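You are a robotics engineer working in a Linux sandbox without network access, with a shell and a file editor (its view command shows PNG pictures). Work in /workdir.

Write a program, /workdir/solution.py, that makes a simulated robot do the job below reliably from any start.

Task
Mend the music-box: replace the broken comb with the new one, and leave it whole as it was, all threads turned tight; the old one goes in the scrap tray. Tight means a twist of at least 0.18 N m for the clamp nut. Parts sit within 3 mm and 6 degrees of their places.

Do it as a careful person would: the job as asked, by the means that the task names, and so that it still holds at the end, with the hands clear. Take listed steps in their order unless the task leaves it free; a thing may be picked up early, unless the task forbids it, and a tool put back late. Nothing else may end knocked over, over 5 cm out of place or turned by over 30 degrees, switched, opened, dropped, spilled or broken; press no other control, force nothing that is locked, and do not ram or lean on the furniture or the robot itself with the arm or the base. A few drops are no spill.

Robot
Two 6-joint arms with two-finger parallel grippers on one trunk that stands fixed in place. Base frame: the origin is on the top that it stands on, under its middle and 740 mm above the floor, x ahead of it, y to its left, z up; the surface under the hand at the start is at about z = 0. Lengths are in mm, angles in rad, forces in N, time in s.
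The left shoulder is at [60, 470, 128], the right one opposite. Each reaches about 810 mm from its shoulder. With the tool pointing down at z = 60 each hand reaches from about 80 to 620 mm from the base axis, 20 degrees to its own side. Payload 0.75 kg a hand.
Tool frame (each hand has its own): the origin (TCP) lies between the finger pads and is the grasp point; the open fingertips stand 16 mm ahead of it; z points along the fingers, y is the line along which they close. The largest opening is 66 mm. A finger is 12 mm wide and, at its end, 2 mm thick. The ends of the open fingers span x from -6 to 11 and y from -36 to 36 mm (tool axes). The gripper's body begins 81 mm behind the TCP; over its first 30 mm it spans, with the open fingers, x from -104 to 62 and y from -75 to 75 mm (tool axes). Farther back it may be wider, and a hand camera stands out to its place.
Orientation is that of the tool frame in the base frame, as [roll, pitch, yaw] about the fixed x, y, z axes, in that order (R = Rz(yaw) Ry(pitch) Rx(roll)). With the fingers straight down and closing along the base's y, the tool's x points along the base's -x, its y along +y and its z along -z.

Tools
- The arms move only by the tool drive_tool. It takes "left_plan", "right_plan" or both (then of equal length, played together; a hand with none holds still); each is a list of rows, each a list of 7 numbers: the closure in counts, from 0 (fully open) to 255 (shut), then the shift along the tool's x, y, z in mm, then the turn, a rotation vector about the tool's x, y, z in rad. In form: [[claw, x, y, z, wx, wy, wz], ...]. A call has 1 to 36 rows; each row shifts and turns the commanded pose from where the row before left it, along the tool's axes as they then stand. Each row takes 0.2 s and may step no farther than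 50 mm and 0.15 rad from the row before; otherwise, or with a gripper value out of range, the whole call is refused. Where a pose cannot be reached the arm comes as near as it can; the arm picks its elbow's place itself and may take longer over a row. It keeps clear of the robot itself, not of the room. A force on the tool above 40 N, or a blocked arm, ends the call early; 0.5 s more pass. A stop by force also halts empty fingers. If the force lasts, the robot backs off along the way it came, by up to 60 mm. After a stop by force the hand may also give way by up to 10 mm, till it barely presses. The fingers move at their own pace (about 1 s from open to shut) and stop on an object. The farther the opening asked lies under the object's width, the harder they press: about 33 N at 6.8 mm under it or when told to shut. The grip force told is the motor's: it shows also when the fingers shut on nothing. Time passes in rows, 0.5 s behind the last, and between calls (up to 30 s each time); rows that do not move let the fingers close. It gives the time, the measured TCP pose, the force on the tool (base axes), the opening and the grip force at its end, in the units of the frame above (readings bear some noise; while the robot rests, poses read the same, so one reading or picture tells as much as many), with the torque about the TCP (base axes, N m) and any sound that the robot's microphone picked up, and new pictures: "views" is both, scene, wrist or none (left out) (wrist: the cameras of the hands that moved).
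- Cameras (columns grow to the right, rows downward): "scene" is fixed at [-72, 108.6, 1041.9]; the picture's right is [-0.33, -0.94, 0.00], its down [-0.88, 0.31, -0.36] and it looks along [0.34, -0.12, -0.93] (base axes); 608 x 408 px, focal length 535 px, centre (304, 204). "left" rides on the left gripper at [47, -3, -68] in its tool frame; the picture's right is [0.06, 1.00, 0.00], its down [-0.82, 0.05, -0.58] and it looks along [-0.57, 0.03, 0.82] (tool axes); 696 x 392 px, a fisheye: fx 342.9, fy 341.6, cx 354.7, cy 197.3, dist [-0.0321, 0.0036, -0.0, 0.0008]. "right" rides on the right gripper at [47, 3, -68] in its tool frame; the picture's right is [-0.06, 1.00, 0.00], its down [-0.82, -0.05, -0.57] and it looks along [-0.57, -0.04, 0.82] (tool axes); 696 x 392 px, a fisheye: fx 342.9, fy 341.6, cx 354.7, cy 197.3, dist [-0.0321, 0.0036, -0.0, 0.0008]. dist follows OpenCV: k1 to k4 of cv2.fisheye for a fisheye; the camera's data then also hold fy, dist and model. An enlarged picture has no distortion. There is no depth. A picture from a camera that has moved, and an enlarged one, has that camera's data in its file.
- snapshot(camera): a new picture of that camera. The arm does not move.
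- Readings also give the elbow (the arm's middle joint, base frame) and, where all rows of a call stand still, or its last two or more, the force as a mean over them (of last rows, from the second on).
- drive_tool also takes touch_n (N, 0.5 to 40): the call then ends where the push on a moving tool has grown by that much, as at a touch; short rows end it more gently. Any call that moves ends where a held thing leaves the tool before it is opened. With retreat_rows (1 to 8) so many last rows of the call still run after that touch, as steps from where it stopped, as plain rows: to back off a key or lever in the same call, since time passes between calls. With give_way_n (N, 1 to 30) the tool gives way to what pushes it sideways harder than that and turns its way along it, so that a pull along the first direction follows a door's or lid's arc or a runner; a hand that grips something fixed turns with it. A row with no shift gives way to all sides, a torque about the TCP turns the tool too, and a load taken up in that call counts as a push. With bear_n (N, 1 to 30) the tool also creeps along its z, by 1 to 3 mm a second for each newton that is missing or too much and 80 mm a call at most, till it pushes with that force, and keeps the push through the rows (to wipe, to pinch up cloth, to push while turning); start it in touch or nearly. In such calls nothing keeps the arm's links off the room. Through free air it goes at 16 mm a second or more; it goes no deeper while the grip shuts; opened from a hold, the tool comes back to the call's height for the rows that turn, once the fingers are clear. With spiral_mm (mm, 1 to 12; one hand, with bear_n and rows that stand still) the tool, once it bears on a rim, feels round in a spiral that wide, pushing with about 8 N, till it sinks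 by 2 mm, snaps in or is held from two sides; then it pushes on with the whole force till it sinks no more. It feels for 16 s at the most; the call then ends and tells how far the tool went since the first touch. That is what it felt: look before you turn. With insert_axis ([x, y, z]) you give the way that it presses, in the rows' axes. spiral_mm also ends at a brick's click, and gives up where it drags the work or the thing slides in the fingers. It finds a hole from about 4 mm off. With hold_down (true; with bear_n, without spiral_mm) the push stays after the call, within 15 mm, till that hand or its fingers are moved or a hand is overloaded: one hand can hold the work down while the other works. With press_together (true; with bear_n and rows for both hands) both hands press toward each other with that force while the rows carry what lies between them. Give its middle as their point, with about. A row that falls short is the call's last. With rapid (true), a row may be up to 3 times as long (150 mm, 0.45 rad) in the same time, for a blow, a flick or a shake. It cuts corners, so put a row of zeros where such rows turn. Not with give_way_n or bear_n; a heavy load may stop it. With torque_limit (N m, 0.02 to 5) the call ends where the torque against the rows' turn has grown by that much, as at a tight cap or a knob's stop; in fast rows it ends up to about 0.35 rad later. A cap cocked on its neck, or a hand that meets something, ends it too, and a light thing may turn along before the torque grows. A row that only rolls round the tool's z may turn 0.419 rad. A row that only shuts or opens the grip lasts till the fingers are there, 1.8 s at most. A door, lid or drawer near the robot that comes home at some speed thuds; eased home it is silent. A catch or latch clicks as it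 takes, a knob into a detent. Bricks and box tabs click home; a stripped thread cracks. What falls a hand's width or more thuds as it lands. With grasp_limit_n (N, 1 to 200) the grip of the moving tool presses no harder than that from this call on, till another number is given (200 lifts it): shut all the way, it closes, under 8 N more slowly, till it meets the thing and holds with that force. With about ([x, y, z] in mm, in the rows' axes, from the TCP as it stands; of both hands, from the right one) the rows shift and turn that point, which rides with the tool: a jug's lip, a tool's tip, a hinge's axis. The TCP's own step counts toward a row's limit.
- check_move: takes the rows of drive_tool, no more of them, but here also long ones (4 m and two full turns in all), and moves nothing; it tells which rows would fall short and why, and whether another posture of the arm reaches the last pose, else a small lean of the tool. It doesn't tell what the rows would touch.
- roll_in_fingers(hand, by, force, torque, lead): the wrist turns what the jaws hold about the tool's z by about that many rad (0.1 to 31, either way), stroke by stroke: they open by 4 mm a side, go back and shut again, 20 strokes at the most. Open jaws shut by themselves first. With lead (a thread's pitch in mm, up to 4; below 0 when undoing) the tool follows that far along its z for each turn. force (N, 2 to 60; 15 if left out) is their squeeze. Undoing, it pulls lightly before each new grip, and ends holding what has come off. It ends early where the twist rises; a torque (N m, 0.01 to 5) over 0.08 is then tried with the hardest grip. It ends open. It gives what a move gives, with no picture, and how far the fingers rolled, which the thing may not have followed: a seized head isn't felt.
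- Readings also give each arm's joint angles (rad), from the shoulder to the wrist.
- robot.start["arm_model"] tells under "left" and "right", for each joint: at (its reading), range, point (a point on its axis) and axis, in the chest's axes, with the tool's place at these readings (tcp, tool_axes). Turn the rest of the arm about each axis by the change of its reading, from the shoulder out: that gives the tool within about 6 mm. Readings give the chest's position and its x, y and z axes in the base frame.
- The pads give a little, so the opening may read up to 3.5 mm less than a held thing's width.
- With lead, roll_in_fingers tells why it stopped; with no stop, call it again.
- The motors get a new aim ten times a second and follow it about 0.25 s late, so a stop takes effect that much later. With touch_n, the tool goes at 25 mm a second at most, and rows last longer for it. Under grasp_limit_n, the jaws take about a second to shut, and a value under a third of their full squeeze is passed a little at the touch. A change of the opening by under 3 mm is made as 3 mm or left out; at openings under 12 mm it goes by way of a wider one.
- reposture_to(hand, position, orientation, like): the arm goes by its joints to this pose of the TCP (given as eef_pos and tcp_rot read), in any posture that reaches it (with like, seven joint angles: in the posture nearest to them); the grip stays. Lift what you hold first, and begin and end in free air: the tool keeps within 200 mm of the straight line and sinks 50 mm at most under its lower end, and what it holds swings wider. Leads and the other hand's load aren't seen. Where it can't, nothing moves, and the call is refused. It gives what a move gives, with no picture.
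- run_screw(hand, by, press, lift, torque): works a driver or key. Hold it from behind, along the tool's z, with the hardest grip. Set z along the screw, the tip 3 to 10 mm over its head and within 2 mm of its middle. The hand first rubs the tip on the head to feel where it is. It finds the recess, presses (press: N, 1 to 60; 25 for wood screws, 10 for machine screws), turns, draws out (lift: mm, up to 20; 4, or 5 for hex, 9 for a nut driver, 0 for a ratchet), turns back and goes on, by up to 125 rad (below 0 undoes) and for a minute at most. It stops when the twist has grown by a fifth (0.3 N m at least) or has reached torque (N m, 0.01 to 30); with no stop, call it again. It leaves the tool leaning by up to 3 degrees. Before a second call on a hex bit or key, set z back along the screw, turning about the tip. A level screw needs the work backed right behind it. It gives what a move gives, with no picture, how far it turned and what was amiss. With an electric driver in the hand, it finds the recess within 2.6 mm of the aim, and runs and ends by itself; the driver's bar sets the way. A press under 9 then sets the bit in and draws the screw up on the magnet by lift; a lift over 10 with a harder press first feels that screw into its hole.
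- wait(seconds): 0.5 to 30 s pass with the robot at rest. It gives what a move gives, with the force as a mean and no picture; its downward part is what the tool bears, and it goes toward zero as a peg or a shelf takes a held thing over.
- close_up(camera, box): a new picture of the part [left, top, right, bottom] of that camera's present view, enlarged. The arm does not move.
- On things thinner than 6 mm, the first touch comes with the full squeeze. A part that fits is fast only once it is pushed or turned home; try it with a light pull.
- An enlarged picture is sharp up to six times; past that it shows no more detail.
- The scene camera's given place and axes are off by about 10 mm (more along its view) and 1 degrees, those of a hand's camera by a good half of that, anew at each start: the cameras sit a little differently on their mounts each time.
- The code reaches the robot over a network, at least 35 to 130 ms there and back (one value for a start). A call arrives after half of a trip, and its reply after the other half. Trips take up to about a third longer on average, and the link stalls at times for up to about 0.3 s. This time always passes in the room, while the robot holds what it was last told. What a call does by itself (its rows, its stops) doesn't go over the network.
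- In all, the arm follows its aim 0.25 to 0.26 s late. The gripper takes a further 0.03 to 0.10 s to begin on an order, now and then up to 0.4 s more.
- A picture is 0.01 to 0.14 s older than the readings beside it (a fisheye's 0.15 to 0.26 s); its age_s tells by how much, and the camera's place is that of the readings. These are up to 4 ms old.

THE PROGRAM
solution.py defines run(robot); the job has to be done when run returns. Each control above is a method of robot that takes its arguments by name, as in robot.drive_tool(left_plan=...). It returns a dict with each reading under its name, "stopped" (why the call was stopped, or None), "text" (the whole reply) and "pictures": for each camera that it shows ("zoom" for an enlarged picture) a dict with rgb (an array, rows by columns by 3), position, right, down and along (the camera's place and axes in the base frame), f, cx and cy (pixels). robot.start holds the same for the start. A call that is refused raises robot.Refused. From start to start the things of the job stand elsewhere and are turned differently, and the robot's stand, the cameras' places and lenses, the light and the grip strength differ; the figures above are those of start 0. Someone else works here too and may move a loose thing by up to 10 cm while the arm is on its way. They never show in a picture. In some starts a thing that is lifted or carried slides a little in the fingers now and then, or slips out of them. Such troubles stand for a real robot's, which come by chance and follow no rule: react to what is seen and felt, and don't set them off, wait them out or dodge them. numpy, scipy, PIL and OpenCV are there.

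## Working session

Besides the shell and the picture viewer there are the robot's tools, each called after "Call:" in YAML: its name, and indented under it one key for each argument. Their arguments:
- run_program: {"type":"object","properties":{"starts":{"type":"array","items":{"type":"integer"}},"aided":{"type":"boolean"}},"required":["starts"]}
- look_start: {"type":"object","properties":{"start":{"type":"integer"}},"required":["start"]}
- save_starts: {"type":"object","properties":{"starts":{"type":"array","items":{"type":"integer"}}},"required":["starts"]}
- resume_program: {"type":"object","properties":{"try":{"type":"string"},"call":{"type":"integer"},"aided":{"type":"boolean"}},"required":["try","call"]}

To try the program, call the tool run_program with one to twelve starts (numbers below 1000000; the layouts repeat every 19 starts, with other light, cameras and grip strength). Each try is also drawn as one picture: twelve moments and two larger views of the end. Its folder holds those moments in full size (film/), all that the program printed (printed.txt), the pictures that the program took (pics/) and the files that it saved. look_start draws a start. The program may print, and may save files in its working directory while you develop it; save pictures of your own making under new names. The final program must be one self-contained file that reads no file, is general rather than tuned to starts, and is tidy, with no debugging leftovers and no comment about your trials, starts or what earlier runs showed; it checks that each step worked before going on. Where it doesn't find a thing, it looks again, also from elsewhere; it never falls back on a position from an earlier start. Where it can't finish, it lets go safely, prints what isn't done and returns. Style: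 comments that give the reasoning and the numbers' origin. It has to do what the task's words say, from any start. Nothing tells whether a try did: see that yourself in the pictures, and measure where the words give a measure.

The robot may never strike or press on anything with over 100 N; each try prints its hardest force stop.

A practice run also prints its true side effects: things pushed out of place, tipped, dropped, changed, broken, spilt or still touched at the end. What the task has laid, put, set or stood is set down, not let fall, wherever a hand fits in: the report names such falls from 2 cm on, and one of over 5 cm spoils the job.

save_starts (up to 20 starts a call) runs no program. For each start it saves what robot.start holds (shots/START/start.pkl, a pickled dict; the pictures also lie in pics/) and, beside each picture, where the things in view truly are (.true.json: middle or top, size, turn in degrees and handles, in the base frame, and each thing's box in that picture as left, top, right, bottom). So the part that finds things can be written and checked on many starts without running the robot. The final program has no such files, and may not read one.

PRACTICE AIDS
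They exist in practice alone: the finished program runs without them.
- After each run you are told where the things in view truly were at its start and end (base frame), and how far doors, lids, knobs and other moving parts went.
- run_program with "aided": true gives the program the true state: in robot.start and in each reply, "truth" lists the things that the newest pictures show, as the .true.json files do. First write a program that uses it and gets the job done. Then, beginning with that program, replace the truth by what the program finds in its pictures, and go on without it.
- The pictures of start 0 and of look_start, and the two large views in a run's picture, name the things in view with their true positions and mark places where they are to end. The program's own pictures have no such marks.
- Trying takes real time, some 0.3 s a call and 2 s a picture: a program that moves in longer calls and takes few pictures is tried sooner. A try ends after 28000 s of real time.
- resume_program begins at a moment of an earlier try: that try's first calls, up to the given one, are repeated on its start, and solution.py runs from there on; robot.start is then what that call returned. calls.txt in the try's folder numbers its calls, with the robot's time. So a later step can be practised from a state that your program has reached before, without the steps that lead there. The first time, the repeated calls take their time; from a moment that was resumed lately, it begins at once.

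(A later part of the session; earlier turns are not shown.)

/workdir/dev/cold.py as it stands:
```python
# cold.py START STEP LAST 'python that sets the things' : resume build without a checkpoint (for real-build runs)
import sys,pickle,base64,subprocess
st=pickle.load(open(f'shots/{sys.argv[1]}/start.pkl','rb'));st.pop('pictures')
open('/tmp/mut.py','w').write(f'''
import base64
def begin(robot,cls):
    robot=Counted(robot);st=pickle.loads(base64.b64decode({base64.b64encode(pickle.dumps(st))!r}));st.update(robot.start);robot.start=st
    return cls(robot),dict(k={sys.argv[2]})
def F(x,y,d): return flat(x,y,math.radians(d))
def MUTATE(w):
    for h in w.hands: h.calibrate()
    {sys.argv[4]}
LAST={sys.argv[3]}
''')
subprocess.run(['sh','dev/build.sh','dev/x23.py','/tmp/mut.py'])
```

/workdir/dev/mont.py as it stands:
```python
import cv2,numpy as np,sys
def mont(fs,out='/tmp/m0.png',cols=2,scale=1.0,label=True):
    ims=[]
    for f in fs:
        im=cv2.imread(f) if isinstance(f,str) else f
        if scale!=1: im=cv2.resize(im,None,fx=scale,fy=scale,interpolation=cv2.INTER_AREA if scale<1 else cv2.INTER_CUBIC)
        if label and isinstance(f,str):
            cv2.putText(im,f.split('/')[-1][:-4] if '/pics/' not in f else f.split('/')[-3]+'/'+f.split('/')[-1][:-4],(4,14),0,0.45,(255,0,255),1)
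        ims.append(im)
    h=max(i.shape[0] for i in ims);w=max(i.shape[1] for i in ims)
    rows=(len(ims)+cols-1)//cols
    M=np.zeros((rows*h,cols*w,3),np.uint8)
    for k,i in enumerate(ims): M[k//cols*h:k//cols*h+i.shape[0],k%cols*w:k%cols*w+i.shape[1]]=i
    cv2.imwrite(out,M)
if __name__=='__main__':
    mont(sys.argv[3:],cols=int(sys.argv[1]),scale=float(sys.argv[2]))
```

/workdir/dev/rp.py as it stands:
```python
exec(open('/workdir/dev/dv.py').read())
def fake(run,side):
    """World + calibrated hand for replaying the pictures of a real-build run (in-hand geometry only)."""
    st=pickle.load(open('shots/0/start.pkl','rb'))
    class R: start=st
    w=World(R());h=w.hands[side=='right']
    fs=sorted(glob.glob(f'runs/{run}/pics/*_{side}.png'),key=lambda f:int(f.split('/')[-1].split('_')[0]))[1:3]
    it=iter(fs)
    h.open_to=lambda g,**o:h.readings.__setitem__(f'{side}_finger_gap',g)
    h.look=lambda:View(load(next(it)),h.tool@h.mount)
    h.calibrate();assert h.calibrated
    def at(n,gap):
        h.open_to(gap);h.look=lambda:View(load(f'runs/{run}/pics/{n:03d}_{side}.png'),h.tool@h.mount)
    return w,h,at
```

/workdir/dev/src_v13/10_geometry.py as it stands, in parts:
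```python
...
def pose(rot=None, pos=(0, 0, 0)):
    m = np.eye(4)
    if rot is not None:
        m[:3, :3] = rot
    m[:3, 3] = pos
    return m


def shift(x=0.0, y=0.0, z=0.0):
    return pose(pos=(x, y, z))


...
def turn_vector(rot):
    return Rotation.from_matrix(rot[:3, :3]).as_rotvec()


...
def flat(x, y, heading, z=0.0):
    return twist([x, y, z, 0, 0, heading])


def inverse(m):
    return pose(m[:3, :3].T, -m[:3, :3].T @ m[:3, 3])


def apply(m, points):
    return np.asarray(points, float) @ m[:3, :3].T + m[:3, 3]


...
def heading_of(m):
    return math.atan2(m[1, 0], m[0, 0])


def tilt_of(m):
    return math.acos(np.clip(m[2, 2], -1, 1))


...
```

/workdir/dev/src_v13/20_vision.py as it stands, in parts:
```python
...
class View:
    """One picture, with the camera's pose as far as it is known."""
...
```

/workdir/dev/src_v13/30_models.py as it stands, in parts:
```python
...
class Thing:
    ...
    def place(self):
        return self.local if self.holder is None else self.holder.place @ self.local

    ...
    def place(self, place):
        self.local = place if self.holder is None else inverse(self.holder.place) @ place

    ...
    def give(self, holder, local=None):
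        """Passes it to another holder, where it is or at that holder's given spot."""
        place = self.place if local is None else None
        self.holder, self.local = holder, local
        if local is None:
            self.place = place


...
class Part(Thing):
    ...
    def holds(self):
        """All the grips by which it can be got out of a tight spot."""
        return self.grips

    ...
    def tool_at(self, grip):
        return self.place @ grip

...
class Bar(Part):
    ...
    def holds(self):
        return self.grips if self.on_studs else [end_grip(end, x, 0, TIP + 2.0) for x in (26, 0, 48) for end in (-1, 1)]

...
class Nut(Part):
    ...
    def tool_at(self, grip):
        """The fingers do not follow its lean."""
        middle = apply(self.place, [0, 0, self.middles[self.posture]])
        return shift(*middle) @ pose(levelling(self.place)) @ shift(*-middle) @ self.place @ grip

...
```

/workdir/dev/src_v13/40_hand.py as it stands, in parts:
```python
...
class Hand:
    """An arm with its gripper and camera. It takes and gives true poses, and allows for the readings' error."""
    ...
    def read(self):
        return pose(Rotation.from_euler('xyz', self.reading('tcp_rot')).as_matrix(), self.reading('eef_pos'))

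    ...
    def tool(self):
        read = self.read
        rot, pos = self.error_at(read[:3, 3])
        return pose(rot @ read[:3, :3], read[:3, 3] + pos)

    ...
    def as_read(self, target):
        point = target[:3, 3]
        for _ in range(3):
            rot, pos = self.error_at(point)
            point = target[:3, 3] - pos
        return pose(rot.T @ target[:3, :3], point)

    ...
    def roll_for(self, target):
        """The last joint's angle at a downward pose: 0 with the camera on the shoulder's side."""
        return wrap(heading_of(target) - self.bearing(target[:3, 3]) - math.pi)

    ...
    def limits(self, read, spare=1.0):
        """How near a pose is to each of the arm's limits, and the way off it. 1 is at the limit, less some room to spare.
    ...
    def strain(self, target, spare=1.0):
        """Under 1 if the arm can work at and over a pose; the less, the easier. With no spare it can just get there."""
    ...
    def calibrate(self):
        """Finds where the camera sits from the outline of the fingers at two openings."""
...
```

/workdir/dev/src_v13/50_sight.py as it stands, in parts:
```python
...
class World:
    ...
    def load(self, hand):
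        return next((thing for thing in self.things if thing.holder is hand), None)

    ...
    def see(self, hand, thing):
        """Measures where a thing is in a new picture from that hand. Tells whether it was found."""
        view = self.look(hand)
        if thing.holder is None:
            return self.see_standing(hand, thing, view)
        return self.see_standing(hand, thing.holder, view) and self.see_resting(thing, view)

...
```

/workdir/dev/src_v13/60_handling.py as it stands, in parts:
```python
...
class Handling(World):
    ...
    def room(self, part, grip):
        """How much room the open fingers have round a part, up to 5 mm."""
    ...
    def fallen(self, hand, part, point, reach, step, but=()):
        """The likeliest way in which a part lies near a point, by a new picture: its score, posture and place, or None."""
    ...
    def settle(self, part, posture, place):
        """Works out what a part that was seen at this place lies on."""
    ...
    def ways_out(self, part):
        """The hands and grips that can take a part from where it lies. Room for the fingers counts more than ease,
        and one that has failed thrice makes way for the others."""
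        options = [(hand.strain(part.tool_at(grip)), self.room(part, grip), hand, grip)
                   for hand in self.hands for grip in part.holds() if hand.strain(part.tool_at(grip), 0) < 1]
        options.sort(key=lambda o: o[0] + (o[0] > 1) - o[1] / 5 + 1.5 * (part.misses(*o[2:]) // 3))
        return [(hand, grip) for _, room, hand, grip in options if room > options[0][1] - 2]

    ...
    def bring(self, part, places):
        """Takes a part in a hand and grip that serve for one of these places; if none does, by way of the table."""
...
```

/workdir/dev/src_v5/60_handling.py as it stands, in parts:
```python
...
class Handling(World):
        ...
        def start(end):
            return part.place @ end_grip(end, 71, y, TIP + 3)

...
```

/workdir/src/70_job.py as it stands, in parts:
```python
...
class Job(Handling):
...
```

```bash
cd /workdir && cat dev/x23.py; cat dev/xlib.py; cat dev/build.sh; cat dev/lg.sh; cat dev/x26.py; sed -n 235,268p runs/085_start168/calls.txt | tr '\n' ';'; cp solution.py dev/solution_v13.py
```

```text
import traceback,builtins
def run(robot):
    w,X=begin(robot,Job);steps=w.steps()
    def p(*a):
        builtins.print(f'[{k}@{w.left.robot.n}]',*a);log('!!!!',*a)
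        if sys.exc_info()[0] not in(None,Trouble): log(traceback.format_exc());builtins.print('   ^^^ BUG')
    globals()['print']=p
    try:
        k=X.get('k',0)
        if 'MUTATE' in globals(): MUTATE(w)
        for k,(name,step) in enumerate(steps):
            if k<X.get('k',0): continue
            if k>globals().get('LAST',9): break
            if any(t.lost_by for t in w.things): w.persist(w.recover,lambda:None)
            checkpoint(str(k),w,k=k);log('=====',k,name)
            if not w.persist(step,w.recover): print('GAVE UP');break
            tr(w.left,'comb','bar','nut','box')
        else: print('DONE')
        w.persist(w.withdraw,w.free_hands)
    except Exception as e:
        print('CRASH',repr(e));log(traceback.format_exc())
    finally: dump()

import pickle,sys
np.set_printoptions(precision=2,suppress=True,linewidth=220)
def things(r):
    d={}
    for t in r.get('truth',[]): d.setdefault(t['name'],[]).append(t)
    return d
def true_place(T,name,k=0):
    t=T[name][k];return flat(t['centre'][0],t['centre'][1],math.radians(t['yaw']),t['foot_top_z'][0])
def six(m): return np.r_[m[:3,3],turn_vector(m)*57.3]
def diff(a,b): return np.r_[a[:3,3]-b[:3,3],turn_vector(a[:3,:3]@b[:3,:3].T)*57.3]
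LOG=open('log.txt','w')
def log(*a): LOG.write(' '.join(map(str,a))+'\n');LOG.flush()
def say(h,tag,p=log):
    p(f"{tag} t={h.readings['time']} tool={h.tool[:3,3]} F={h.reading('force')} T={h.reading('wrist_torque')} gap={h.gap} gf={h.reading('grasp_force')} stop={h.readings['stopped']}")
META=[]
def dump(): pickle.dump(META,open('meta.pkl','wb'))
def state(w):
    who=lambda x: None if x is None else x.side if isinstance(x,Hand) else 'box' if isinstance(x,Box) else 'tray'
    return [(who(t.holder),t.local,who(t.seen_by),getattr(t,'as_gripped',None),getattr(t,'posture',0),who(t.lost_by)) for t in w.things]
def restore(w,st):
    W={None:None,'tray':w.tray,'box':w.box,'left':w.left,'right':w.right}
    for t,(h,l,s,g,*e) in zip(w.things,st):
        t.holder=W[h];t.local=l;t.seen_by=W[s];t.as_gripped=g
        if e and isinstance(t,Part): t.lie(e[0])
class Counted:
    def __init__(s,robot,n=0): s.r=robot;s.n=n;s.start=robot.start;s.Refused=robot.Refused
    def __getattr__(s,k):
        f=getattr(s.r,k)
        def g(**a):
            s.n+=1;r=f(**a)
            extra=[l for l in r['text'].split('\n') if l and not l.startswith(('stops so far','left_','right_','time','chest','left joints','right joints','Picture','picture'))]
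            if k not in('snapshot','close_up') and extra: log('   [%d %s]'%(s.n,k),' | '.join(extra).replace('the commanded pose','CP').replace('the force on the tool changed by as much as was asked','TOUCH')[:170])
            return r
        return g
def checkpoint(name,w,**extra):
    r=w.left.robot
    d=dict(n=r.n,st={k:v for k,v in w.left.readings.items() if k!='pictures'},hands=[{k:v for k,v in vars(h).items() if k not in('robot','readings')} for h in w.hands],things=state(w),extra=extra)
    pickle.dump(d,open(f'cp_{name}.pkl','wb'));log('CHECKPOINT',name,r.n)
def begin(robot,cls):
    if 'CP' in globals():
        import base64;d=pickle.loads(base64.b64decode(CP));robot=Counted(robot,d['n']);st=d['st'];st.update(robot.start);robot.start=st
        w=cls(robot);restore(w,d['things'])
        for h,v in zip(w.hands,d["hands"]):vars(h).update(v)
        return w,d['extra']
    return cls(Counted(robot)),{}
def tr(h,*names,p=log):
    p('   truth',[(t['name'],t['centre'],t['yaw'],t['tilt']) for t in h.readings.get('truth',[]) if any(n in t['name'] for n in names) and 'centre' in t])
_hlook=Hand.look
def _l(h):
    v=_hlook(h);META.append(dict(n=h.robot.n,side=h.side,pic=v.picture,camera=v.camera,clear=np.packbits(h.without_fingers(v).clear),tool=h.tool,read=h.read,mount=h.mount,gap=h.gap,truth=h.readings.get('truth'),fits=[]));return v
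Hand.look=_l

def _note(w,h,tag,t,f):
    if tag=='fallen':
        META[-1]['things']=state(w);META[-1]['fallen']=(w.things.index(t),f[:8]);META[-1]['box']=w.box.place
        log(f'  #{len(META)-1} fallen {h.side[0]} {t.name}',*[f'| {s:.2f} p{k} {p[:3,3].round(0)} h{heading_of(p)*57.3:.0f} t{tilt_of(p)*57.3:.0f}' for s,k,p in f[:3]]);tr(h,t.name.split()[-1]);return
    if not isinstance(f,Fit):
        log(f'  {tag} {t.name}',f if tag!='nestle' and tag!='down' else f*[1,1,1,57,57,57],'F',h.reading('force'),'T',h.reading('wrist_torque'),'z',round(h.tool[2,3],1));return
    META[-1]['things']=state(w);META[-1]['fits'].append((w.things.index(t),f.place,f.score))
    head=f'  #{len(META)-1} t={h.readings["time"]:.0f} {tag} {h.side[0]} {t.name} {f.score:.2f} n={f.count}'
    if tag=='held':
        g=min(t.grips+([t.turning_grip()] if isinstance(t,Nut) else []),key=lambda g:np.linalg.norm(six(g@t.local)))
        log(head,six(inverse(g)@inverse(f.place)@h.tool).round(1),'gap',h.gap)
    elif tag=='fallen': log(head,six(f.place).round(1));tr(h,t.name.split()[-1])
    elif tag=='part': log(head,six(inverse(w.box.place@t.seat)@f.place).round(1))
    else: log(head,'d',diff(inverse(f.place)@h.tool,inverse(t.place)@h.tool).round(1),'tcp',(inverse(f.place)@h.tool)[:3,3].round(1),'sp',(f.spread[:3]).round(2))
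World.note=_note

World.left=property(lambda w:w.hands[0]);World.right=property(lambda w:w.hands[1])
#!/bin/sh
# build.sh            -> real program;  build.sh dev/xN.py -> library + experiment
cd /workdir
if [ -z "$1" ]; then cat src/*.py | grep -v '^ *self\.note(' > solution.py; else cat src/*.py dev/xlib.py "$@" > solution.py; fi
python -m py_compile solution.py
#!/bin/sh
# lg.sh RUN FROM TO : compact log of steps FROM..TO
awk "/===== $2/{p=1} /===== $(($3+1))/{p=0} p" /workdir/runs/$1/log.txt | sed 's/music-box/box/; s/clamp //; s/   */ /g; s/\[ /[/g; s/ sp \[.*//; s/stops so far: [0-9]*, the hardest at [0-9]* N//; s/-0\. /0 /g; s/\. / /g' | grep -vE '^ truth|^CHECK|^ \[[0-9]+ [a-z_]+\] *$' | cut -c1-160

def MUTATE(w):
    """forced drops right over the studs (steps 3..6), and a finger that lands on a nut's rim (7, 8)"""
    rng=np.random.default_rng(int(abs(w.left.read[0,3]*1000+w.right.read[1,3]*77)))
    done=set()
    def drop(h,part):
        key=(part.name,w.new.seated)
        if key in done or isinstance(part,Nut): return
        done.add(key);a=inverse(w.box.place)@part.place
        print('FORCED DROP',part.name,(a@inverse(part.seat))[:3,3].round())
        h.open_to(h.gap+7);h.open_to(0);w.check_hold(h)
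    take,hold,reach=w.take,w.hold_over_studs,w.reach_for
    def t(h,part,grip):
        s=part.seated;take(h,part,grip)
        if s: drop(h,part)
    def o(h,part,seat):
        hold(h,part,seat)
        if (part.name,w.new.seated) not in done and not isinstance(part,Nut): h.nudge(*rng.normal(0,1.5,2),2)
        drop(h,part)
    def r(h,part,grip):
        reach(h,part,grip)
        if isinstance(part,Nut) and not part.on_studs and part.name not in done:
            done.add(part.name);t0=h.tool;print('FORCED TIP',part.name)
            h.creep(t0@shift(z=-14));h.creep(t0@shift(0,rng.choice([-6.5,6.5]),-14));h.nudge(z=-11,step=3,touch_n=10.0)
    w.take,w.hold_over_studs,w.reach_for=t,o,r
235 371.4 s drive_tool;236 372.4 s wait;237 372.5 s snapshot;238 375.5 s drive_tool;239 376.5 s wait;240 376.6 s snapshot;241 379.6 s drive_tool;242 380.6 s wait;243 380.6 s snapshot;244 382.6 s drive_tool;245 383.6 s wait;246 383.7 s snapshot;247 385.6 s drive_tool;248 386.6 s wait;249 386.7 s snapshot;250 388.0 s drive_tool;251 388.8 s drive_tool;252 389.8 s wait;253 389.9 s snapshot;254 392.3 s drive_tool;255 393.3 s wait;256 393.3 s snapshot;257 396.4 s drive_tool;258 397.4 s wait;259 397.4 s snapshot;260 398.9 s drive_tool;261 399.9 s wait;262 400.0 s snapshot;263 402.5 s drive_tool;264 403.9 s drive_tool;265 405.6 s drive_tool;266 406.8 s drive_tool;267 408.3 s drive_tool;268 409.4 s wait;
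```

```bash
cd /workdir && python - <<'E'
import json,glob
for t in json.load(open(glob.glob('shots/168/pics/*scene.true.json')[0]))['things']: print(t['name'],t.get('centre'),t.get('yaw'))
E
cat runs/085_start168/pics/336_right.json | head -c 600
```

```text
musical box [210.0, 0.0, 40.0] -58.0
new comb [299.0, -281.0, 5.0] 23.0
clamp bar [180.0, -19.0, 56.0] -58.0
clamp nut [158.0, 17.0, 67.0] -58.0
clamp nut [202.0, -55.0, 67.0] -58.0
broken comb [198.0, -8.0, 47.0] -58.0
scrap tray inside None -58.0
leaflet [585.0, 105.0, 133.0] -85.0
scrap tray [316.0, 359.0, 13.0] -58.0
{"position": [308.9, -172.7, 245.0], "right": [-0.8829, -0.4693, -0.0109], "down": [-0.3771, 0.6953, 0.6119], "along": [-0.2796, 0.5443, -0.7909], "f": 342.9, "cx": 354.7, "cy": 197.3, "fy": 341.6, "dist": [-0.0321, 0.0036, -0.0, 0.0008], "model": "fisheye", "age_s": 0.184}
```

```bash
cd /workdir && python dev/cold.py 168 4 4 'w.box.local=F(211,0,-58);w.tray.local=F(316,359,-58);w.new.local=F(299,-281,23);w.bar.give(None,F(138,-161,-50));[n.give(w.box,n.rest) for n in w.nuts];w.old.give(None,F(198,41,-58));w.old.lost_by=w.hands[0];globals()["ATTEMPTS"]=2'
```

```text
(no output)
```

Call:
resume_program:
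  try: "085_start168"
  call: 296
  aided: true

```text
start 168: the program ran to its end; ended at 645 s after 108 calls; force stops 1, the hardest at 40 N; side effects: none; picture: runs/087_start168/film.png
truly, at the start (base frame, mm): musical box middle [210.0, 0.0, 40.0], turned -58.0 degrees; new comb middle [299.0, -281.0, 5.0], turned 23.0 degrees; clamp bar middle [180.0, -19.0, 56.0], turned -58.0 degrees; clamp nut middle [158.0, 17.0, 67.0], turned -58.0 degrees; clamp nut middle [202.0, -55.0, 67.0], turned -58.0 degrees; broken comb middle [198.0, -8.0, 47.0], turned -58.0 degrees; scrap tray inside top [316.0, 359.0, 4.0], turned -58.0 degrees; leaflet middle [585.0, 105.0, 133.0], turned -85.0 degrees; scrap tray middle [316.0, 359.0, 13.0], turned -58.0 degrees
truly, at the end (base frame, mm): musical box middle [211.0, 0.0, 40.0], turned -58.0 degrees; new comb middle [299.0, -281.0, 5.0], turned 23.0 degrees; clamp bar middle [138.0, -161.0, 4.0], turned -57.0 degrees; clamp nut middle [129.0, 42.0, 33.0], turned 119.0 degrees; clamp nut middle [232.0, -102.0, 33.0], turned -92.0 degrees; broken comb middle [331.0, 351.0, 9.0], turned -59.0 degrees; scrap tray inside top [316.0, 359.0, 4.0], turned -58.0 degrees; scrap tray middle [316.0, 359.0, 13.0], turned -58.0 degrees
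[4@42] Trouble: the fingers have met something beside the broken comb.
```

```bash
cd /workdir && sed 's/music-box/box/; s/clamp //; s/   */ /g; s/\[ /[/g; s/ sp \[.*//; s/stops so far: [0-9]*, the hardest at [0-9]* N//; s/-0\. /0 /g; s/\. / /g' runs/087_start168/log.txt | grep -vE '^CHECK|^ \[[0-9]+ [a-z_]+\] *$' | cut -c1-210 | head -70; cat dev/dv.py; cat dev/cb.py | head -60
```

```text
 #4 t=512 see l box 0.77 n=219 d [2.1 4.3 -1.8 3.1 0.4 -5.5] tcp [-51.2 -4.4 194.2]
 #4 fallen l broken comb
 truth [('new comb', [299.0, -281.0, 5.0], 23.0, 0), ('broken comb', [198.0, 41.0, 50.0], -58.0, 36)]
 #5 t=518 see l box 0.78 n=272 d [-0.4 0.8 -0.1 0 -0.3 -0.3] tcp [-112.2 30.5 194.6]
 #5 fallen l broken comb | 0.69 p0 [197 41 44.] h-58 t35 | 0.35 p0 [188 58 73.] h-58 t30
 truth [('new comb', [299.0, -281.0, 5.0], 23.0, 0), ('broken comb', [198.0, 41.0, 50.0], -58.0, 36)]
 #6 t=523 see l box 0.72 n=219 d [0.3 -0.3 -0.5 0.1 -0.1 -0.1] tcp [-53.1 -4.7 163.2]
 #6 fallen l broken comb | 0.66 p0 [197 42 46.] h-57 t37 | 0.44 p0 [196 40 28.] h-58 t9
 truth [('new comb', [299.0, -281.0, 5.0], 23.0, 0), ('broken comb', [198.0, 41.0, 50.0], -58.0, 36)]
===== 4 put the broken comb in the scrap tray
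 #7 t=530 see l box 0.82 n=216 d [1.6 -1.9 5.3 -0.7 2.2 1.4] tcp [-101.3 -16.7 197 ]
 #7 t=530 part l broken comb 0.78 n=62 [-40.4 29.6 2 35.2 -1 -0.2]
 #8 t=533 see l box 0.59 n=153 d [2 0.6 0.3 0.8 -0.1 -0.6] tcp [-105.4 -10.3 99.7]
 #8 t=533 part l broken comb 0.71 n=62 [-41.9 28.2 4.5 36.2 0.5 0.7]
 #9 t=538 see l box 0.58 n=141 d [0.3 0.7 -0.2 -0.6 0.4 -0.4] tcp [-110.6 -13.9 62.8]
 #9 t=538 part l broken comb 0.83 n=101 [-41.4 28.9 4.2 36.2 0.3 0.1]
 #10 t=542 see l box 0.56 n=133 d [0.2 -0.4 -0.1 0.2 -0.1 0.1] tcp [-106.5 -14.7 56.5]
 #10 t=542 part l broken comb 0.81 n=80 [-41.1 29 3.9 36 0.2 -0.1]
 nestle broken comb [3.09 3.86 -8.21 -0.48 -0.67 -0.07] F [-1 -3.3 14.1] T [0.09 0.19 0.07] z 56.5
 #11 t=546 see l box 0.58 n=136 d [-0.2 0.2 -0.4 0.1 -0.1 0 ] tcp [-101.9 -15.1 55.8]
 #11 t=546 part l broken comb 0.79 n=77 [-41.1 29.1 3.9 35.9 0.1 0 ]
 nestle broken comb [-1.5 3.19 -8.12 0.42 -0.86 -0.22] F [-2.8 12.8 21.5] T [-0.02 0.1 -0.03] z 55.8
 #12 t=550 see l box 0.47 n=90 d [0.2 0.1 0.2 -0.2 0.3 0 ] tcp [-100.4 -15.1 55.4]
 #12 t=550 part l broken comb 0.80 n=77 [-39.6 28.9 3.2 35.5 0.5 0 ]
 nestle broken comb [-1.41 3.13 -7.73 0.39 -1.17 -0.35] F [-3.7 7.9 30.1] T [-0.56 0.45 -0.14] z 55.4
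 [42 drive_tool] stopped in row 6 (left hand): the force on the tool passed its limit at 40 N (the readings are from after the stop); CP is now the measured one
!!!! Trouble: the fingers have met something beside the broken comb.
 #13 t=558 see l box 0.63 n=136 d [-0.2 -0.2 -0.1 0 0 0.2] tcp [-101.2 -13.9 76.6]
 #13 t=558 part l broken comb 0.76 n=80 [-38.9 29 3.3 35.4 0.4 -0.5]
 #14 t=563 see l box 0.69 n=173 d [0.3 0.4 0.3 0 -0.1 -0.2] tcp [-104.9 -14.4 75.8]
 #14 t=563 part l broken comb 0.78 n=85 [-39.1 28.9 3.5 35.4 0.4 -0.5]
 #15 t=567 see l box 0.63 n=152 d [0 0 -0.3 -0.1 0.2 -0.1] tcp [-108.1 -12.8 62.9]
 #15 t=567 part l broken comb 0.80 n=91 [-39.8 28.5 4.5 36.6 0.6 -0.1]
 #16 t=572 see l box 0.60 n=121 d [0.2 -0.1 0.4 0 0 0 ] tcp [-104.4 -14.3 51.9]
 #16 t=572 part l broken comb 0.73 n=58 [-39.2 28.6 3.9 36.1 0.4 -0.6]
 nestle broken comb [2.52 1.22 -3.98 -0.28 0.08 -0.78] F [0.5 9.4 3.3] T [0.09 0.09 0.09] z 51.9
 #17 t=575 see l box 0.59 n=122 d [-0.4 -0.3 0 0.1 0 0 ] tcp [-101.5 -15.1 50.9]
 #17 t=575 part l broken comb 0.76 n=63 [-39.2 28.7 3.9 36.1 0.2 -0.5]
 nestle broken comb [-0.42 0.1 -4.02 -0.21 -0.29 0.4 ] F [-2.1 8.6 7.1] T [0.18 0.08 0.02] z 50.9
 #18 t=579 see l box 0.54 n=122 d [0 0.1 0.1 0 -0.1 0 ] tcp [-101.4 -15.2 50.6]
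 #18 t=579 part l broken comb 0.79 n=75 [-39.3 28.7 3.9 36 0.3 -0.5]
 nestle broken comb [-0.6 -0.24 -3.72 -0.17 -0.94 -0.01] F [-2.7 2 14.9] T [-0.14 -0.03 -0.12] z 50.6
 #19 t=583 see l box 0.57 n=121 d [0.2 0 -0.2 0 -0.1 0.1] tcp [-101.3 -15.3 50.5]
 #19 t=583 part l broken comb 0.75 n=65 [-39.2 28.9 3.9 36 0.2 -0.5]
 nestle broken comb [-0.59 -0.49 -3.86 -0.08 -0.74 0.08] F [-3.7 0 19.7] T [0.14 -0.13 -0.03] z 50.5
 #20 t=586 see l box 0.58 n=116 d [0 0.1 -0.1 0 0.1 0 ] tcp [-101.3 -15.2 50.4]
 #20 t=586 part l broken comb 0.75 n=62 [-38.9 29 3.8 36.2 0 -0.6]
 nestle broken comb [-0.38 -0.39 -4.15 0.58 -0.27 0.06] F [-4.7 -0.5 21.6] T [-0.06 -0.06 -0.11] z 50.4
 #21 t=590 see l box 0.61 n=122 d [0 0 0 0 -0.1 0 ] tcp [-101.3 -15.1 50.4]
 #21 t=590 part l broken comb 0.77 n=63 [-39 29 3.7 35.8 0.1 -0.5]
 nestle broken comb [-0.5 -0.37 -3.92 0.12 -0.42 0.16] F [-6.4 2.8 26.2] T [-0.3 0.26 -0.1 ] z 50.4
 #22 t=594 see l box 0.57 n=114 d [0 -0.1 0.1 0 0.1 0 ] tcp [-101.3 -15.3 50.2]
 #22 t=594 part l broken comb 0.74 n=60 [-39.5 28.6 4 36 0.3 -0.3]
 nestle broken comb [-0.93 -0.39 -3.27 0.13 -0.73 0.31] F [-7.2 1.7 30.4] T [0.01 0.2 -0.04] z 50.2
 #23 t=597 see l box 0.61 n=120 d [0.1 0.1 0.1 0 -0.1 0 ] tcp [-101.3 -15.3 50.2]
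 #23 t=597 part l broken comb 0.75 n=61 [-39.4 28.8 4 35.8 0.3 -0.4]
 nestle broken comb [-0.77 -0.53 -3.37 -0.01 -0.66 -0.05] F [-7 -0.4 31 ] T [-0.26 0.1 -0.2 ] z 50.2
 #24 t=601 held l broken comb 0.59 n=55 [0.2 -0.2 0 -1.4 -0.6 -0.4] gap 24.5
 unhook broken comb [-80.82 -5.33 33.87 3.18 -5.36 33.14 34.57] F [-1.3 3.5 -3.1] T [-0.12 0.14 -0.1 ] z 47.9
 #25 t=605 held l broken comb 0.75 n=69 [0.2 -0.2 0.1 -1.1 -0.7 -0.4] gap 24.5
 #26 t=609 held l broken comb 0.86 n=78 [0.2 -0.1 0.2 -1.2 -0.9 -0.4] gap 24.5
 #27 t=616 held l broken comb 0.71 n=68 [0.1 0 0.3 -1.3 -1.3 -0.3] gap 24.5
 #27 t=616 see l scrap tray 0.68 n=28 d [-3.6 5.1 -1.5 1 -0.9 -1.8] tcp [-102.1 -14.9 108.4]
 #28 t=619 held l broken comb 0.73 n=69 [0.1 0 0.3 -1.1 -1.5 -0.2] gap 24.5
 #28 t=619 see l scrap tray 0.76 n=41 d [2.2 0.7 -0.3 0.2 0.1 0.5] tcp [-54.3 -15.1 89.2]
 #29 t=623 held l broken comb 0.70 n=68 [0.1 -0.1 0.2 -0.9 -1.7 -0.3] gap 24.5
 #29 t=623 see l scrap tray 0.70 n=37 d [-0.1 -2.1 1 -0.1 0.1 -0.8] tcp [-52.2 -14.3 60.8]
 [98 drive_tool] stopped in row 4 (left hand): TOUCH; CP now lies on the row's line, as far along as the tool got
 set down broken comb [3.36] F [2.7 -1.2 -0.9] T [0 -0.09 -0.03] z 24.1
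 let go broken comb [-1.95 -0.08 0 ] F [0.9 -0.5 1 ] T [0.03 -0.02 -0.01] z 24.1
import sys,glob,pickle,json
sys.path.insert(0,'/workdir/dev')
for _f in sorted(glob.glob('/workdir/src/*.py')): exec(compile(open(_f).read(),_f,'exec'))
from mont import mont
np.set_printoptions(precision=2,suppress=True,linewidth=200)
def load(f):
    c=json.load(open(f[:-4]+'.json'));c['rgb']=cv2.imread(f)[...,::-1].copy();return c
def metas():
    for f in sorted(glob.glob('runs/009_start*/meta.pkl')):
        yield int(f.split('start')[1].split('/')[0]),pickle.load(open(f,'rb'))
def draw(view,items,scale=2,crop=None,text='',gamma=1.0):
    im=view.picture['rgb'][...,::-1].copy()
    if gamma!=1: im=(255*(im/255.)**gamma).astype(np.uint8)
    im[view.clear==0]=im[view.clear==0]*.8+np.array([40,0,0])
    im=cv2.resize(im,None,fx=scale,fy=scale,interpolation=cv2.INTER_CUBIC)
    for model,place in items:
        e=model(view.eye(place))
        if not len(e): continue
        at,n=view.trace(place,e);off,fd=view.find_edges(at,n,e.kind,1.5);sh=view.shows(at)
        for u,o,f,s in zip(at,off,fd,sh):
            if s: cv2.circle(im,tuple(int(round(v*16)) for v in (u+.5)*scale-.5),int(16*max(1,scale*.6)),(0,255,0) if f and abs(o)<1 else (255,0,255),-1,cv2.LINE_AA,4)
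    if crop: im=im[int(crop[1]*scale):int(crop[3]*scale),int(crop[0]*scale):int(crop[2]*scale)].copy()
    cv2.putText(im,text,(4,16),0,.5,(255,0,0),2)
    return im
def true_place(T,name,k=0):
    t=T[name][k];return flat(t['centre'][0],t['centre'][1],math.radians(t['yaw']),t['foot_top_z'][0])
def meta(run):
    out=[]
    for x in pickle.load(open(f'runs/{run}/meta.pkl','rb')):
        v=View(x['pic'],x['camera']);v.clear=np.unpackbits(x['clear'])[:v.clear.size].reshape(v.clear.shape);x['view']=v;out.append(x)
    return out
def six(m): return np.r_[m[:3,3],turn_vector(m)*57.3]
def mkthings(comb='old',bar=True,nuts=(-1,1),parked=()):
    box=Thing('box',box_edges,[BED,*WORKS]);box.local=np.eye(4);T=[box]
    if comb:
        c=Thing('comb',functools.partial(comb_edges,LESS_RED|DARKER if comb=='old' else WARMER|DARKER),[COMB_BACK,COMB_TEETH]);c.give(box,COMB_SEAT);T.append(c)
    if bar:
        c=Thing('bar',bar_edges,[BAR]);c.give(box,BAR_SEAT);T.append(c)
    for e in nuts:
        c=Thing('nut',nut_edges,[NUT]);c.give(box,NUT_SEATS[e]);T.append(c)
    return T

def getp(k):
    return globals()[k] if isinstance(k,str) else globals()[k[0]][k[1]]
def setp(k,v):
    if isinstance(k,str): globals()[k]=v;return
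    b=list(globals()[k[0]]);b[k[1]]=v
    if len(k)>2: b[k[2]]=-v
    globals()[k[0]]=tuple(b)
def bundle(items,free,reaches=(3,2,1.5,1.5),doubt=(20,20,20,.06,.06,.06)):
    """items: [views,model,place]; dims are module constants"""
    nud=np.diag([.01]*3+[1e-4]*3);nf=len(free)
    for reach in reaches:
        H=np.eye(nf)*.05;g=np.zeros(nf);keep=[];tot=good=0;ss=[]
        for vs,m,p in items:
            R=[]
            for v in vs:
                eye=v.eye(p);e0=m(eye);sel=v.shows(v.seen(p,e0.points));e=e0[sel]
                if len(e)<5: continue
                at,n=v.trace(p,e);off,fd=v.find_edges(at,n,e.kind,reach)
                Jp=np.stack([((v.seen(p@twist(k),e.points)-at)*n).sum(1)/k.sum() for k in nud],1);Jd=[]
                for k in free:
                    o=getp(k);setp(k,o+1e-5);e1=m(eye);setp(k,o)
                    Jd.append(((v.seen(p,e1.points[sel])-at)*n).sum(1)/1e-5 if len(e1)==len(e0) else np.zeros(len(e)))
                R.append((Jp,np.array(Jd).T,off,fd,fd*e.weight/(1+(off/(.35*reach))**2)**2))
            Jp,Jd,off,fd,w=(np.concatenate(c) for c in zip(*R))
            A=Jp.T@(w[:,None]*Jp)+np.diag(np.array(doubt)**-2.)*.5;B=Jp.T@(w[:,None]*Jd);b=Jp.T@(w*off)
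            H+=Jd.T@(w[:,None]*Jd)-B.T@np.linalg.solve(A,B);g+=Jd.T@(w*off)-B.T@np.linalg.solve(A,b)
            keep.append((A,B,b));tot+=len(off);good+=(fd&(abs(off)<1)).sum();ss+=list(abs(off[fd]))
        d=np.linalg.solve(H,g)
        for k,x in zip(free,d):setp(k,getp(k)+x)
        for it,k in zip(items,keep): it[2]=it[2]@twist(np.linalg.solve(k[0],k[2]-k[1]@d))
        print(reach,round(good/tot,3),round(np.median(ss),3),{str(k):round(float(getp(k)),2) for k in free})
class _R:
    def __init__(s): s.start=pickle.load(open('/workdir/shots/0/start.pkl','rb'))
def world(x):
    w=Job(_R())
    for t,(h,l,*_) in zip(w.things,x['things']): t.holder={None:None,'tray':w.tray,'box':w.box,"left":w.hands[0],"right":w.hands[1]}[h];t.local=l
    for t,e in zip(w.things,x['things']):
        if len(e)>4:
            t.lost_by=e[5]
            if isinstance(t,Part): t.lie(e[4])
    class H: place=x['tool']
    for t in w.things:
        if t.holder is w.hands[x["side"]=="right"]: t.holder=H
    return w
def show(run,idx,scale=1.,crop=None,gamma=1.):
    M=meta(run);out=[]
    for i in idx:
        if i>=len(M): continue
        x=M[i];items=[];v=x['view']
        if 'things' in x:
            w=world(x);items=[(w.model(w.things[k]),p) for k,p,_ in x['fits']]
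        out.append(draw(v,items,scale,crop,text=f"{run} #{i} "+' '.join(f'{s:.2f}' for *_,s in x['fits']),gamma=gamma))
    return out
exec(open('dev/dv.py').read())
import time
from multiprocessing import Pool
cv2.setNumThreads(1)
D=pickle.load(open('dev/cb.pkl','rb'))
def prep(key):
    x=D[key];w=world(x);part=w.things[x['k']];v=View(x['pic'],x['camera']);v.clear=np.unpackbits(x['clear'])[:v.clear.size].reshape(v.clear.shape)
    part.give(None);part.lost_by=w.hands[0];part.seen_by=None
    return x,w,part,v
def one(key):
    x,w,part,v=prep(key);tool=x['tool'];t=x['true']
    seen=v.shows(v.seen(flat(*t[0][:2],t[2],t[0][2]),np.array([[a,b,0.] for a in(-50,0,50) for b in((-5,0,5) if part is w.bar else (-20,0,20))]))).mean()
    close=tool[2,3]<175
    point=(tool@shift(-25))[:3,3]
    if seen>.5 and (close or np.linalg.norm(point[:2]-t[0][:2])>110): point=t[0]+[6,-5,0]
    R=[];w.look=lambda h:v;w.see_standing=lambda *a:True;w.note=lambda h,tag,p,f:R.extend(f)
    w.fallen(None,part,point,*((20,1.) if close else (120,2.)))
    def right(f):
        if f[1] and isinstance(part,Comb): f=(f[0],0,f[2]@Comb.ladder)
        c=apply(f[2],[0,0,11 if f[1] else 5]);d=c-t[0];s=unit(t[0]-v.camera[:3,3]);far=min(np.linalg.norm(t[0][:2]-b.place[:2,3]) for b in(w.box,w.tray))>200
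        return np.linalg.norm(d-s*(d@s))<(25 if far else 9) and abs(wrap((heading_of(f[2])-t[2])*(2 if part is w.bar else 1)))<.25 and (f[1]==1 if t[1]==90 else f[1]==0 and abs(tilt_of(f[2])*57.3-t[1]%180)<(12 if part is w.bar else 8))
    ok=[f for f in R if right(f)];bad=[f for f in R if not right(f)]
    F=lambda f:F0((f[0],0,f[2]@Comb.ladder))+"L" if f[1] and isinstance(part,Comb) else F0(f)
    F0=lambda f:f"{f[0]:.2f} p{f[1]} t{tilt_of(f[2])*57:2.0f} dz{apply(f[2],[0,0,11 if f[1] else 5])[2]-t[0][2]:+.0f}"
    return key,seen,close,ok[:1],bad[:1],f"{key[0][:3]}/{key[0][9:]} {key[1]:3} {part.name[:3]} {'C' if close else 'O'} {seen:.1f} t{t[1]} | {F(ok[0]) if ok else '     --    '} | {F(bad[0])+' '+str((bad[0][2][:3,3]-t[0]).round()) if bad else ''}"
if __name__=='__main__':
    keys=[k for k in D if len(sys.argv)<2 or any(k[0].startswith(a) for a in sys.argv[1:])]
    t0=time.time();res=Pool(2).map(one,keys);pickle.dump(res,open('/tmp/cb_res.pkl','wb'))
    for key,seen,close,ok,bad,s in res:
        if "L" in s or seen>.5 and (not ok or ok[0][1] or bad and bad[0][0]>ok[0][0]-.05 or ok[0][0]<.6) or seen<=.5 and bad and bad[0][0]>.5: print(s)
    for c in (0,1):
        S_=[r for r in res if r[1]>.5 and r[2]==c]
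        print('close' if c else 'over',len(S_),'best right',sum(bool(r[3]) and (not r[4] or r[3][0][0]>r[4][0][0]) for r in S_),'right',np.percentile([r[3][0][0] for r in S_ if r[3]],[0,25,50]),'wrong',np.percentile([r[4][0][0] for r in res if r[4] and r[2]==c],[50,75,100]))
    print(round(time.time()-t0),'s')
```

```bash
cd /workdir && cat > dev/r168.py <<'E'
exec(open('/workdir/dev/rp.py').read())
def F(x,y,d): return flat(x,y,math.radians(d))
def world168(side):
    w,h,at=fake('085_start168',side);w.__class__=Job
    w.box.local=F(211,0,-58);w.tray.local=F(316,359,-58);w.new.local=F(299,-281,23);w.bar.give(None,F(138,-161,-57));[n.give(w.box,n.rest) for n in w.nuts]
    w.old.give(None,F(198,41,-58));w.old.lost_by=h
    return w,h,at
def put(h,n):
    pic=load(f'runs/085_start168/pics/{n:03d}_{h.side}.png');cam=pose(np.column_stack([pic['right'],pic['down'],pic['along']]),pic['position'])
    nominal=Hand(None,h.side,h.readings).mount;cam[:3,:3]=Rotation.from_matrix(cam[:3,:3]).as_matrix()
    t=cam@inverse(nominal);h.readings[f'{h.side}_eef_pos']=t[:3,3];h.readings[f'{h.side}_tcp_rot']=Rotation.from_matrix(t[:3,:3]).as_euler('xyz')
if __name__=='__main__':
  for side,ns in(('left',[308,311,314,318,321,324,327]),('right',[333,336])):
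    w,h,at=world168(side)
    for n in ns:
        at(n,66);put(h,n);R=[];w.note=lambda hh,tag,p,f:R.append((tag,f))
        for args in((120,2.),(20,1.)):
            R.clear();w.fallen(h,w.old,apply(w.box.place,[-41,14,44]),*args)
            print(n,h.tool[2,3].round(),args,[round(f.score,2) for t,f in R if t=='see'],*[f'| {s:.2f} p{k} {(inverse(w.box.place)@p)[:3,3].round(0)} h{heading_of(inverse(w.box.place)@p)*57.3:.0f} t{tilt_of(p)*57.3:.0f}' for s,k,p in R[-1][1][:3]])
E
python dev/r168.py
```

```text
308 206.0 (120, 2.0) [np.float64(0.73)] | 0.45 p0 [-101.   -1.   33.] h90 t6
308 206.0 (20, 1.0) [np.float64(0.73)] | 0.44 p0 [-45.  19.  39.] h-1 t4 | 0.42 p0 [-45.  22.  49.] h-1 t13
311 148.0 (120, 2.0) [np.float64(0.67)] | 0.74 p0 [-41.  14.  45.] h-0 t36 | 0.36 p0 [-57.  18.  64.] h180 t30
311 148.0 (20, 1.0) [np.float64(0.67)] | 0.74 p0 [-41.  14.  45.] h-0 t36 | 0.74 p0 [-41.  14.  45.] h-0 t36 | 0.37 p0 [-41.  15.  28.] h-1 t25
314 194.0 (120, 2.0) [np.float64(0.65)]
314 194.0 (20, 1.0) [np.float64(0.65)] | 0.39 p0 [-35.  -3.  54.] h180 t15 | 0.39 p0 [-37.  -2.  57.] h179 t13 | 0.33 p0 [-51.  35.  70.] h-17 t27
318 199.0 (120, 2.0) [np.float64(0.76)]
318 199.0 (20, 1.0) [np.float64(0.76)] | 0.47 p0 [-36.  15.  23.] h-1 t5 | 0.40 p0 [-53.  23.  79.] h-2 t29
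321 135.0 (120, 2.0) [np.float64(0.69)] | 0.38 p0 [-48.  22.  58.] h-3 t16
321 135.0 (20, 1.0) [np.float64(0.69)] | 0.43 p0 [-34.  14.  31.] h-0 t26 | 0.42 p0 [-50.  21.  63.] h179 t28 | 0.35 p0 [-48.  22.  62.] h-2 t18
324 194.0 (120, 2.0) [np.float64(0.77)] | 0.47 p0 [-121.    3.   58.] h-89 t10 | 0.40 p0 [-120.   -0.   45.] h-90 t6 | 0.40 p0 [-120.   -6.   26.] h-90 t5
324 194.0 (20, 1.0) [np.float64(0.77)] | 0.75 p0 [-42.  15.  47.] h-0 t36 | 0.73 p0 [-42.  15.  47.] h-0 t36 | 0.39 p0 [-38.  11.  25.] h-1 t7
327 179.0 (120, 2.0) [np.float64(0.7)] | 0.42 p0 [-107.   -3.   38.] h92 t8 | 0.41 p0 [-123.   -0.   42.] h-91 t3
327 179.0 (20, 1.0) [np.float64(0.7)] | 0.46 p0 [-36.  12.  24.] h-0 t3 | 0.44 p0 [-40.  11.  27.] h0 t7 | 0.41 p0 [-17.  12.  24.] h-0 t5
333 200.0 (120, 2.0) [np.float64(0.58)] | 0.67 p0 [-42.  14.  43.] h0 t35 | 0.41 p0 [-93.  14.  22.] h-83 t3
333 200.0 (20, 1.0) [np.float64(0.58)] | 0.67 p0 [-42.  14.  43.] h0 t35 | 0.67 p0 [-41.  14.  44.] h0 t35 | 0.67 p0 [-44.  14.  41.] h0 t34
336 178.0 (120, 2.0) [np.float64(0.57)] | 0.65 p0 [-42.  14.  43.] h-0 t36 | 0.38 p0 [-96.  14.  20.] h-83 t5
336 178.0 (20, 1.0) [np.float64(0.57)] | 0.67 p0 [-43.  14.  42.] h0 t35 | 0.67 p0 [-43.  14.  43.] h-0 t35 | 0.66 p0 [-42.  14.  43.] h-0 t36
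```

```bash
cd /workdir && cat > dev/r168b.py <<'E'
exec(open('/workdir/dev/r168.py').read().split("if __name__")[0])
w,h,at=world168('right');w.note=lambda *a:None
at(336,66);put(h,336)
f=w.fallen(h,w.old,apply(w.box.place,[-41,14,44]),20,1.);w.settle(w.old,*f[1:]);w.old.lost_by=None
c=w.old;print(six(w.box.place),six(c.local),c.holder)
for hand in w.hands:
    for g in c.holds():
        T=c.tool_at(g);rd=hand.as_read(T)
        print(hand.side,g[0,3],'strain',round(hand.strain(T),3),round(hand.strain(T,0),3),'room',round(w.room(c,g),1),[round(s,2) for s,_ in hand.limits(shift(z=15)@rd,0)],round(hand.roll_for(rd),2))
print([(a.side,g[0,3]) for a,g in w.ways_out(c)])
places=[w.tray.place@flat(0,0,t,4)@shift(0,5) for t in(0,math.pi)]
w.take=lambda *a:print('take',a[0].side,a[2][0,3]);w.put_at=lambda h,s:print('put',six(s))
try: w.bring(c,places)
except Trouble as e: print(e)
E
python dev/r168b.py
```

```text
[207.49   4.68   0.     0.     0.   -58.  ] [-41.83  14.13  43.35  35.56  -0.11  -0.02] <__main__.Box object at 0x7f0023aa0ad0>
left -62.7 strain 0.918 0.891 room -13.7 [np.float64(0.76), 0.68, np.float64(0.38), np.float64(0.89), np.float64(-0.91)] 0.37
left 62.7 strain 1.036 0.96 room -13.1 [np.float64(0.92), 0.73, np.float64(0.28), np.float64(0.69), np.float64(-1.56)] -2.9
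right -62.7 strain 1.058 0.981 room -13.7 [np.float64(0.83), 0.4, np.float64(0.35), np.float64(0.87), np.float64(-1.19)] -2.43
right 62.7 strain 0.711 0.683 room -13.1 [np.float64(0.68), 0.33, np.float64(0.44), np.float64(0.67), np.float64(-0.57)] 0.84
[('right', np.float64(62.7)), ('left', np.float64(-62.7)), ('left', np.float64(62.7)), ('right', np.float64(-62.7))]
take left -62.7
```

```bash
cd /workdir && cat > dev/r168c.py <<'E'
exec(open('/workdir/dev/r168.py').read().split("if __name__")[0])
st=pickle.load(open('shots/168/start.pkl','rb'))
class R: start=st
w=Job(R());w.note=lambda *a:None
run='085_start168'
files=sorted(glob.glob(f'runs/{run}/pics/*.png'),key=lambda f:int(f.split('/')[-1].split('_')[0]))
print([f.split('/')[-1][:-4] for f in files][:24])
def use(h,n,gap):
    put(h,n);h.readings[f'{h.side}_finger_gap']=gap
    h.look=lambda:View(load(f'runs/{run}/pics/{n:03d}_{h.side}.png'),h.tool@h.mount)
for h in w.hands:
    it=iter([f for f in files if f.endswith(h.side+'.png')][1:3])
    h.open_to=lambda g,h=h,**o:h.readings.__setitem__(f'{h.side}_finger_gap',g)
    h.look=lambda:View(load(next(it)),h.tool@h.mount);h.calibrate();print(h.calibrated)
L,Rr=w.hands
w.box.local=F(207,5,-58);w.tray.local=F(316,359,-58);w.new.local=F(299,-281,23);w.bar.give(None,F(138,-161,-57));[n.give(w.box,n.rest) for n in w.nuts]
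w.old.give(None,F(198,41,-58));w.old.lost_by=L
for h,n in((L,308),(L,311),(L,314),(L,318),(L,321),(L,324),(L,327),(Rr,333),(Rr,336)):
    use(h,n,66);ok=w.see(h,w.box);print(n,ok,six(w.box.place),h.error_shift,turn_vector(h.error_turn)*57.3)
f=w.fallen(Rr,w.old,apply(w.box.place,[-41,14,44]),20,1.);w.settle(w.old,*f[1:]);w.old.lost_by=None
c=w.old;print(f[:2],six(c.local))
for hand in w.hands:
    for g in c.holds():
        T=c.tool_at(g);rd=hand.as_read(T)
        print(hand.side,g[0,3],'strain',round(hand.strain(T),3),round(hand.strain(T,0),3),'room',round(w.room(c,g),1))
print([(a.side,g[0,3]) for a,g in w.ways_out(c)])
places=[w.tray.place@flat(0,0,t,4)@shift(0,5) for t in(0,math.pi)]
w.take=lambda *a:print('take',a[0].side,a[2][0,3]);w.put_at=lambda h,s:print('put',six(s))
for fn in (w.bring,w.lay_aside):
    try: fn(c,places)
    except Trouble as e: print(e)
E
python dev/r168c.py
```

```text
['000_scene', '000_left', '000_right', '006_left', '009_left', '013_right', '016_right', '017_scene', '021_right', '024_scene', '027_left', '030_scene', '034_right', '040_left', '044_left', '048_left', '114_left', '117_left', '121_left', '130_left', '136_right', '139_right', '143_right', '146_right']
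True
True
308 True [206.12  -1.26   0.    -0.     0.   -58.01] [-0.    0.   -2.69] [ 3.09  0.98 -5.68]
311 True [205.08   0.13   0.     0.    -0.   -57.44] [ 0.    0.   -3.04] [ 2.51  1.39 -5.7 ]
314 True [207.32  -4.86   0.    -0.     0.   -57.83] [ 0.    0.   -1.14] [ 3.01  0.86 -5.68]
318 True [205.74  -1.13   0.    -0.    -0.   -58.09] [ 0.    0.   -2.77] [ 2.97  1.02 -5.69]
321 True [205.96  -1.55   0.     0.    -0.   -57.57] [ 0.    0.   -3.02] [ 2.83  0.99 -5.69]
324 True [204.85  -1.33   0.    -0.    -0.   -57.76] [ 0.    0.   -2.01] [ 2.81  1.21 -5.69]
327 True [205.25  -1.03   0.    -0.     0.   -57.65] [ 0.    0.   -2.43] [ 2.88  1.19 -5.69]
333 True [204.67   4.94   0.     0.     0.   -57.66] [ 0.   -0.   -2.58] [-2.37  1.63  0.95]
336 True [206.87   4.44   0.    -0.     0.   -57.85] [ 0.   -0.   -1.51] [-3.11  1.48  0.94]
(np.float64(0.6688369849720078), 0) [-42.76  14.18  42.43  35.26   0.07   0.01]
left -62.7 strain 0.854 0.829 room -15.4
left 62.7 strain 0.998 0.926 room -15.9
right -62.7 strain 1.057 0.98 room -15.4
right 62.7 strain 0.712 0.684 room -15.9
[('right', np.float64(62.7)), ('left', np.float64(-62.7)), ('left', np.float64(62.7)), ('right', np.float64(-62.7))]
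take left -62.7
take left 62.7
put [ 30.   240.     0.     0.     0.   -57.81]
```

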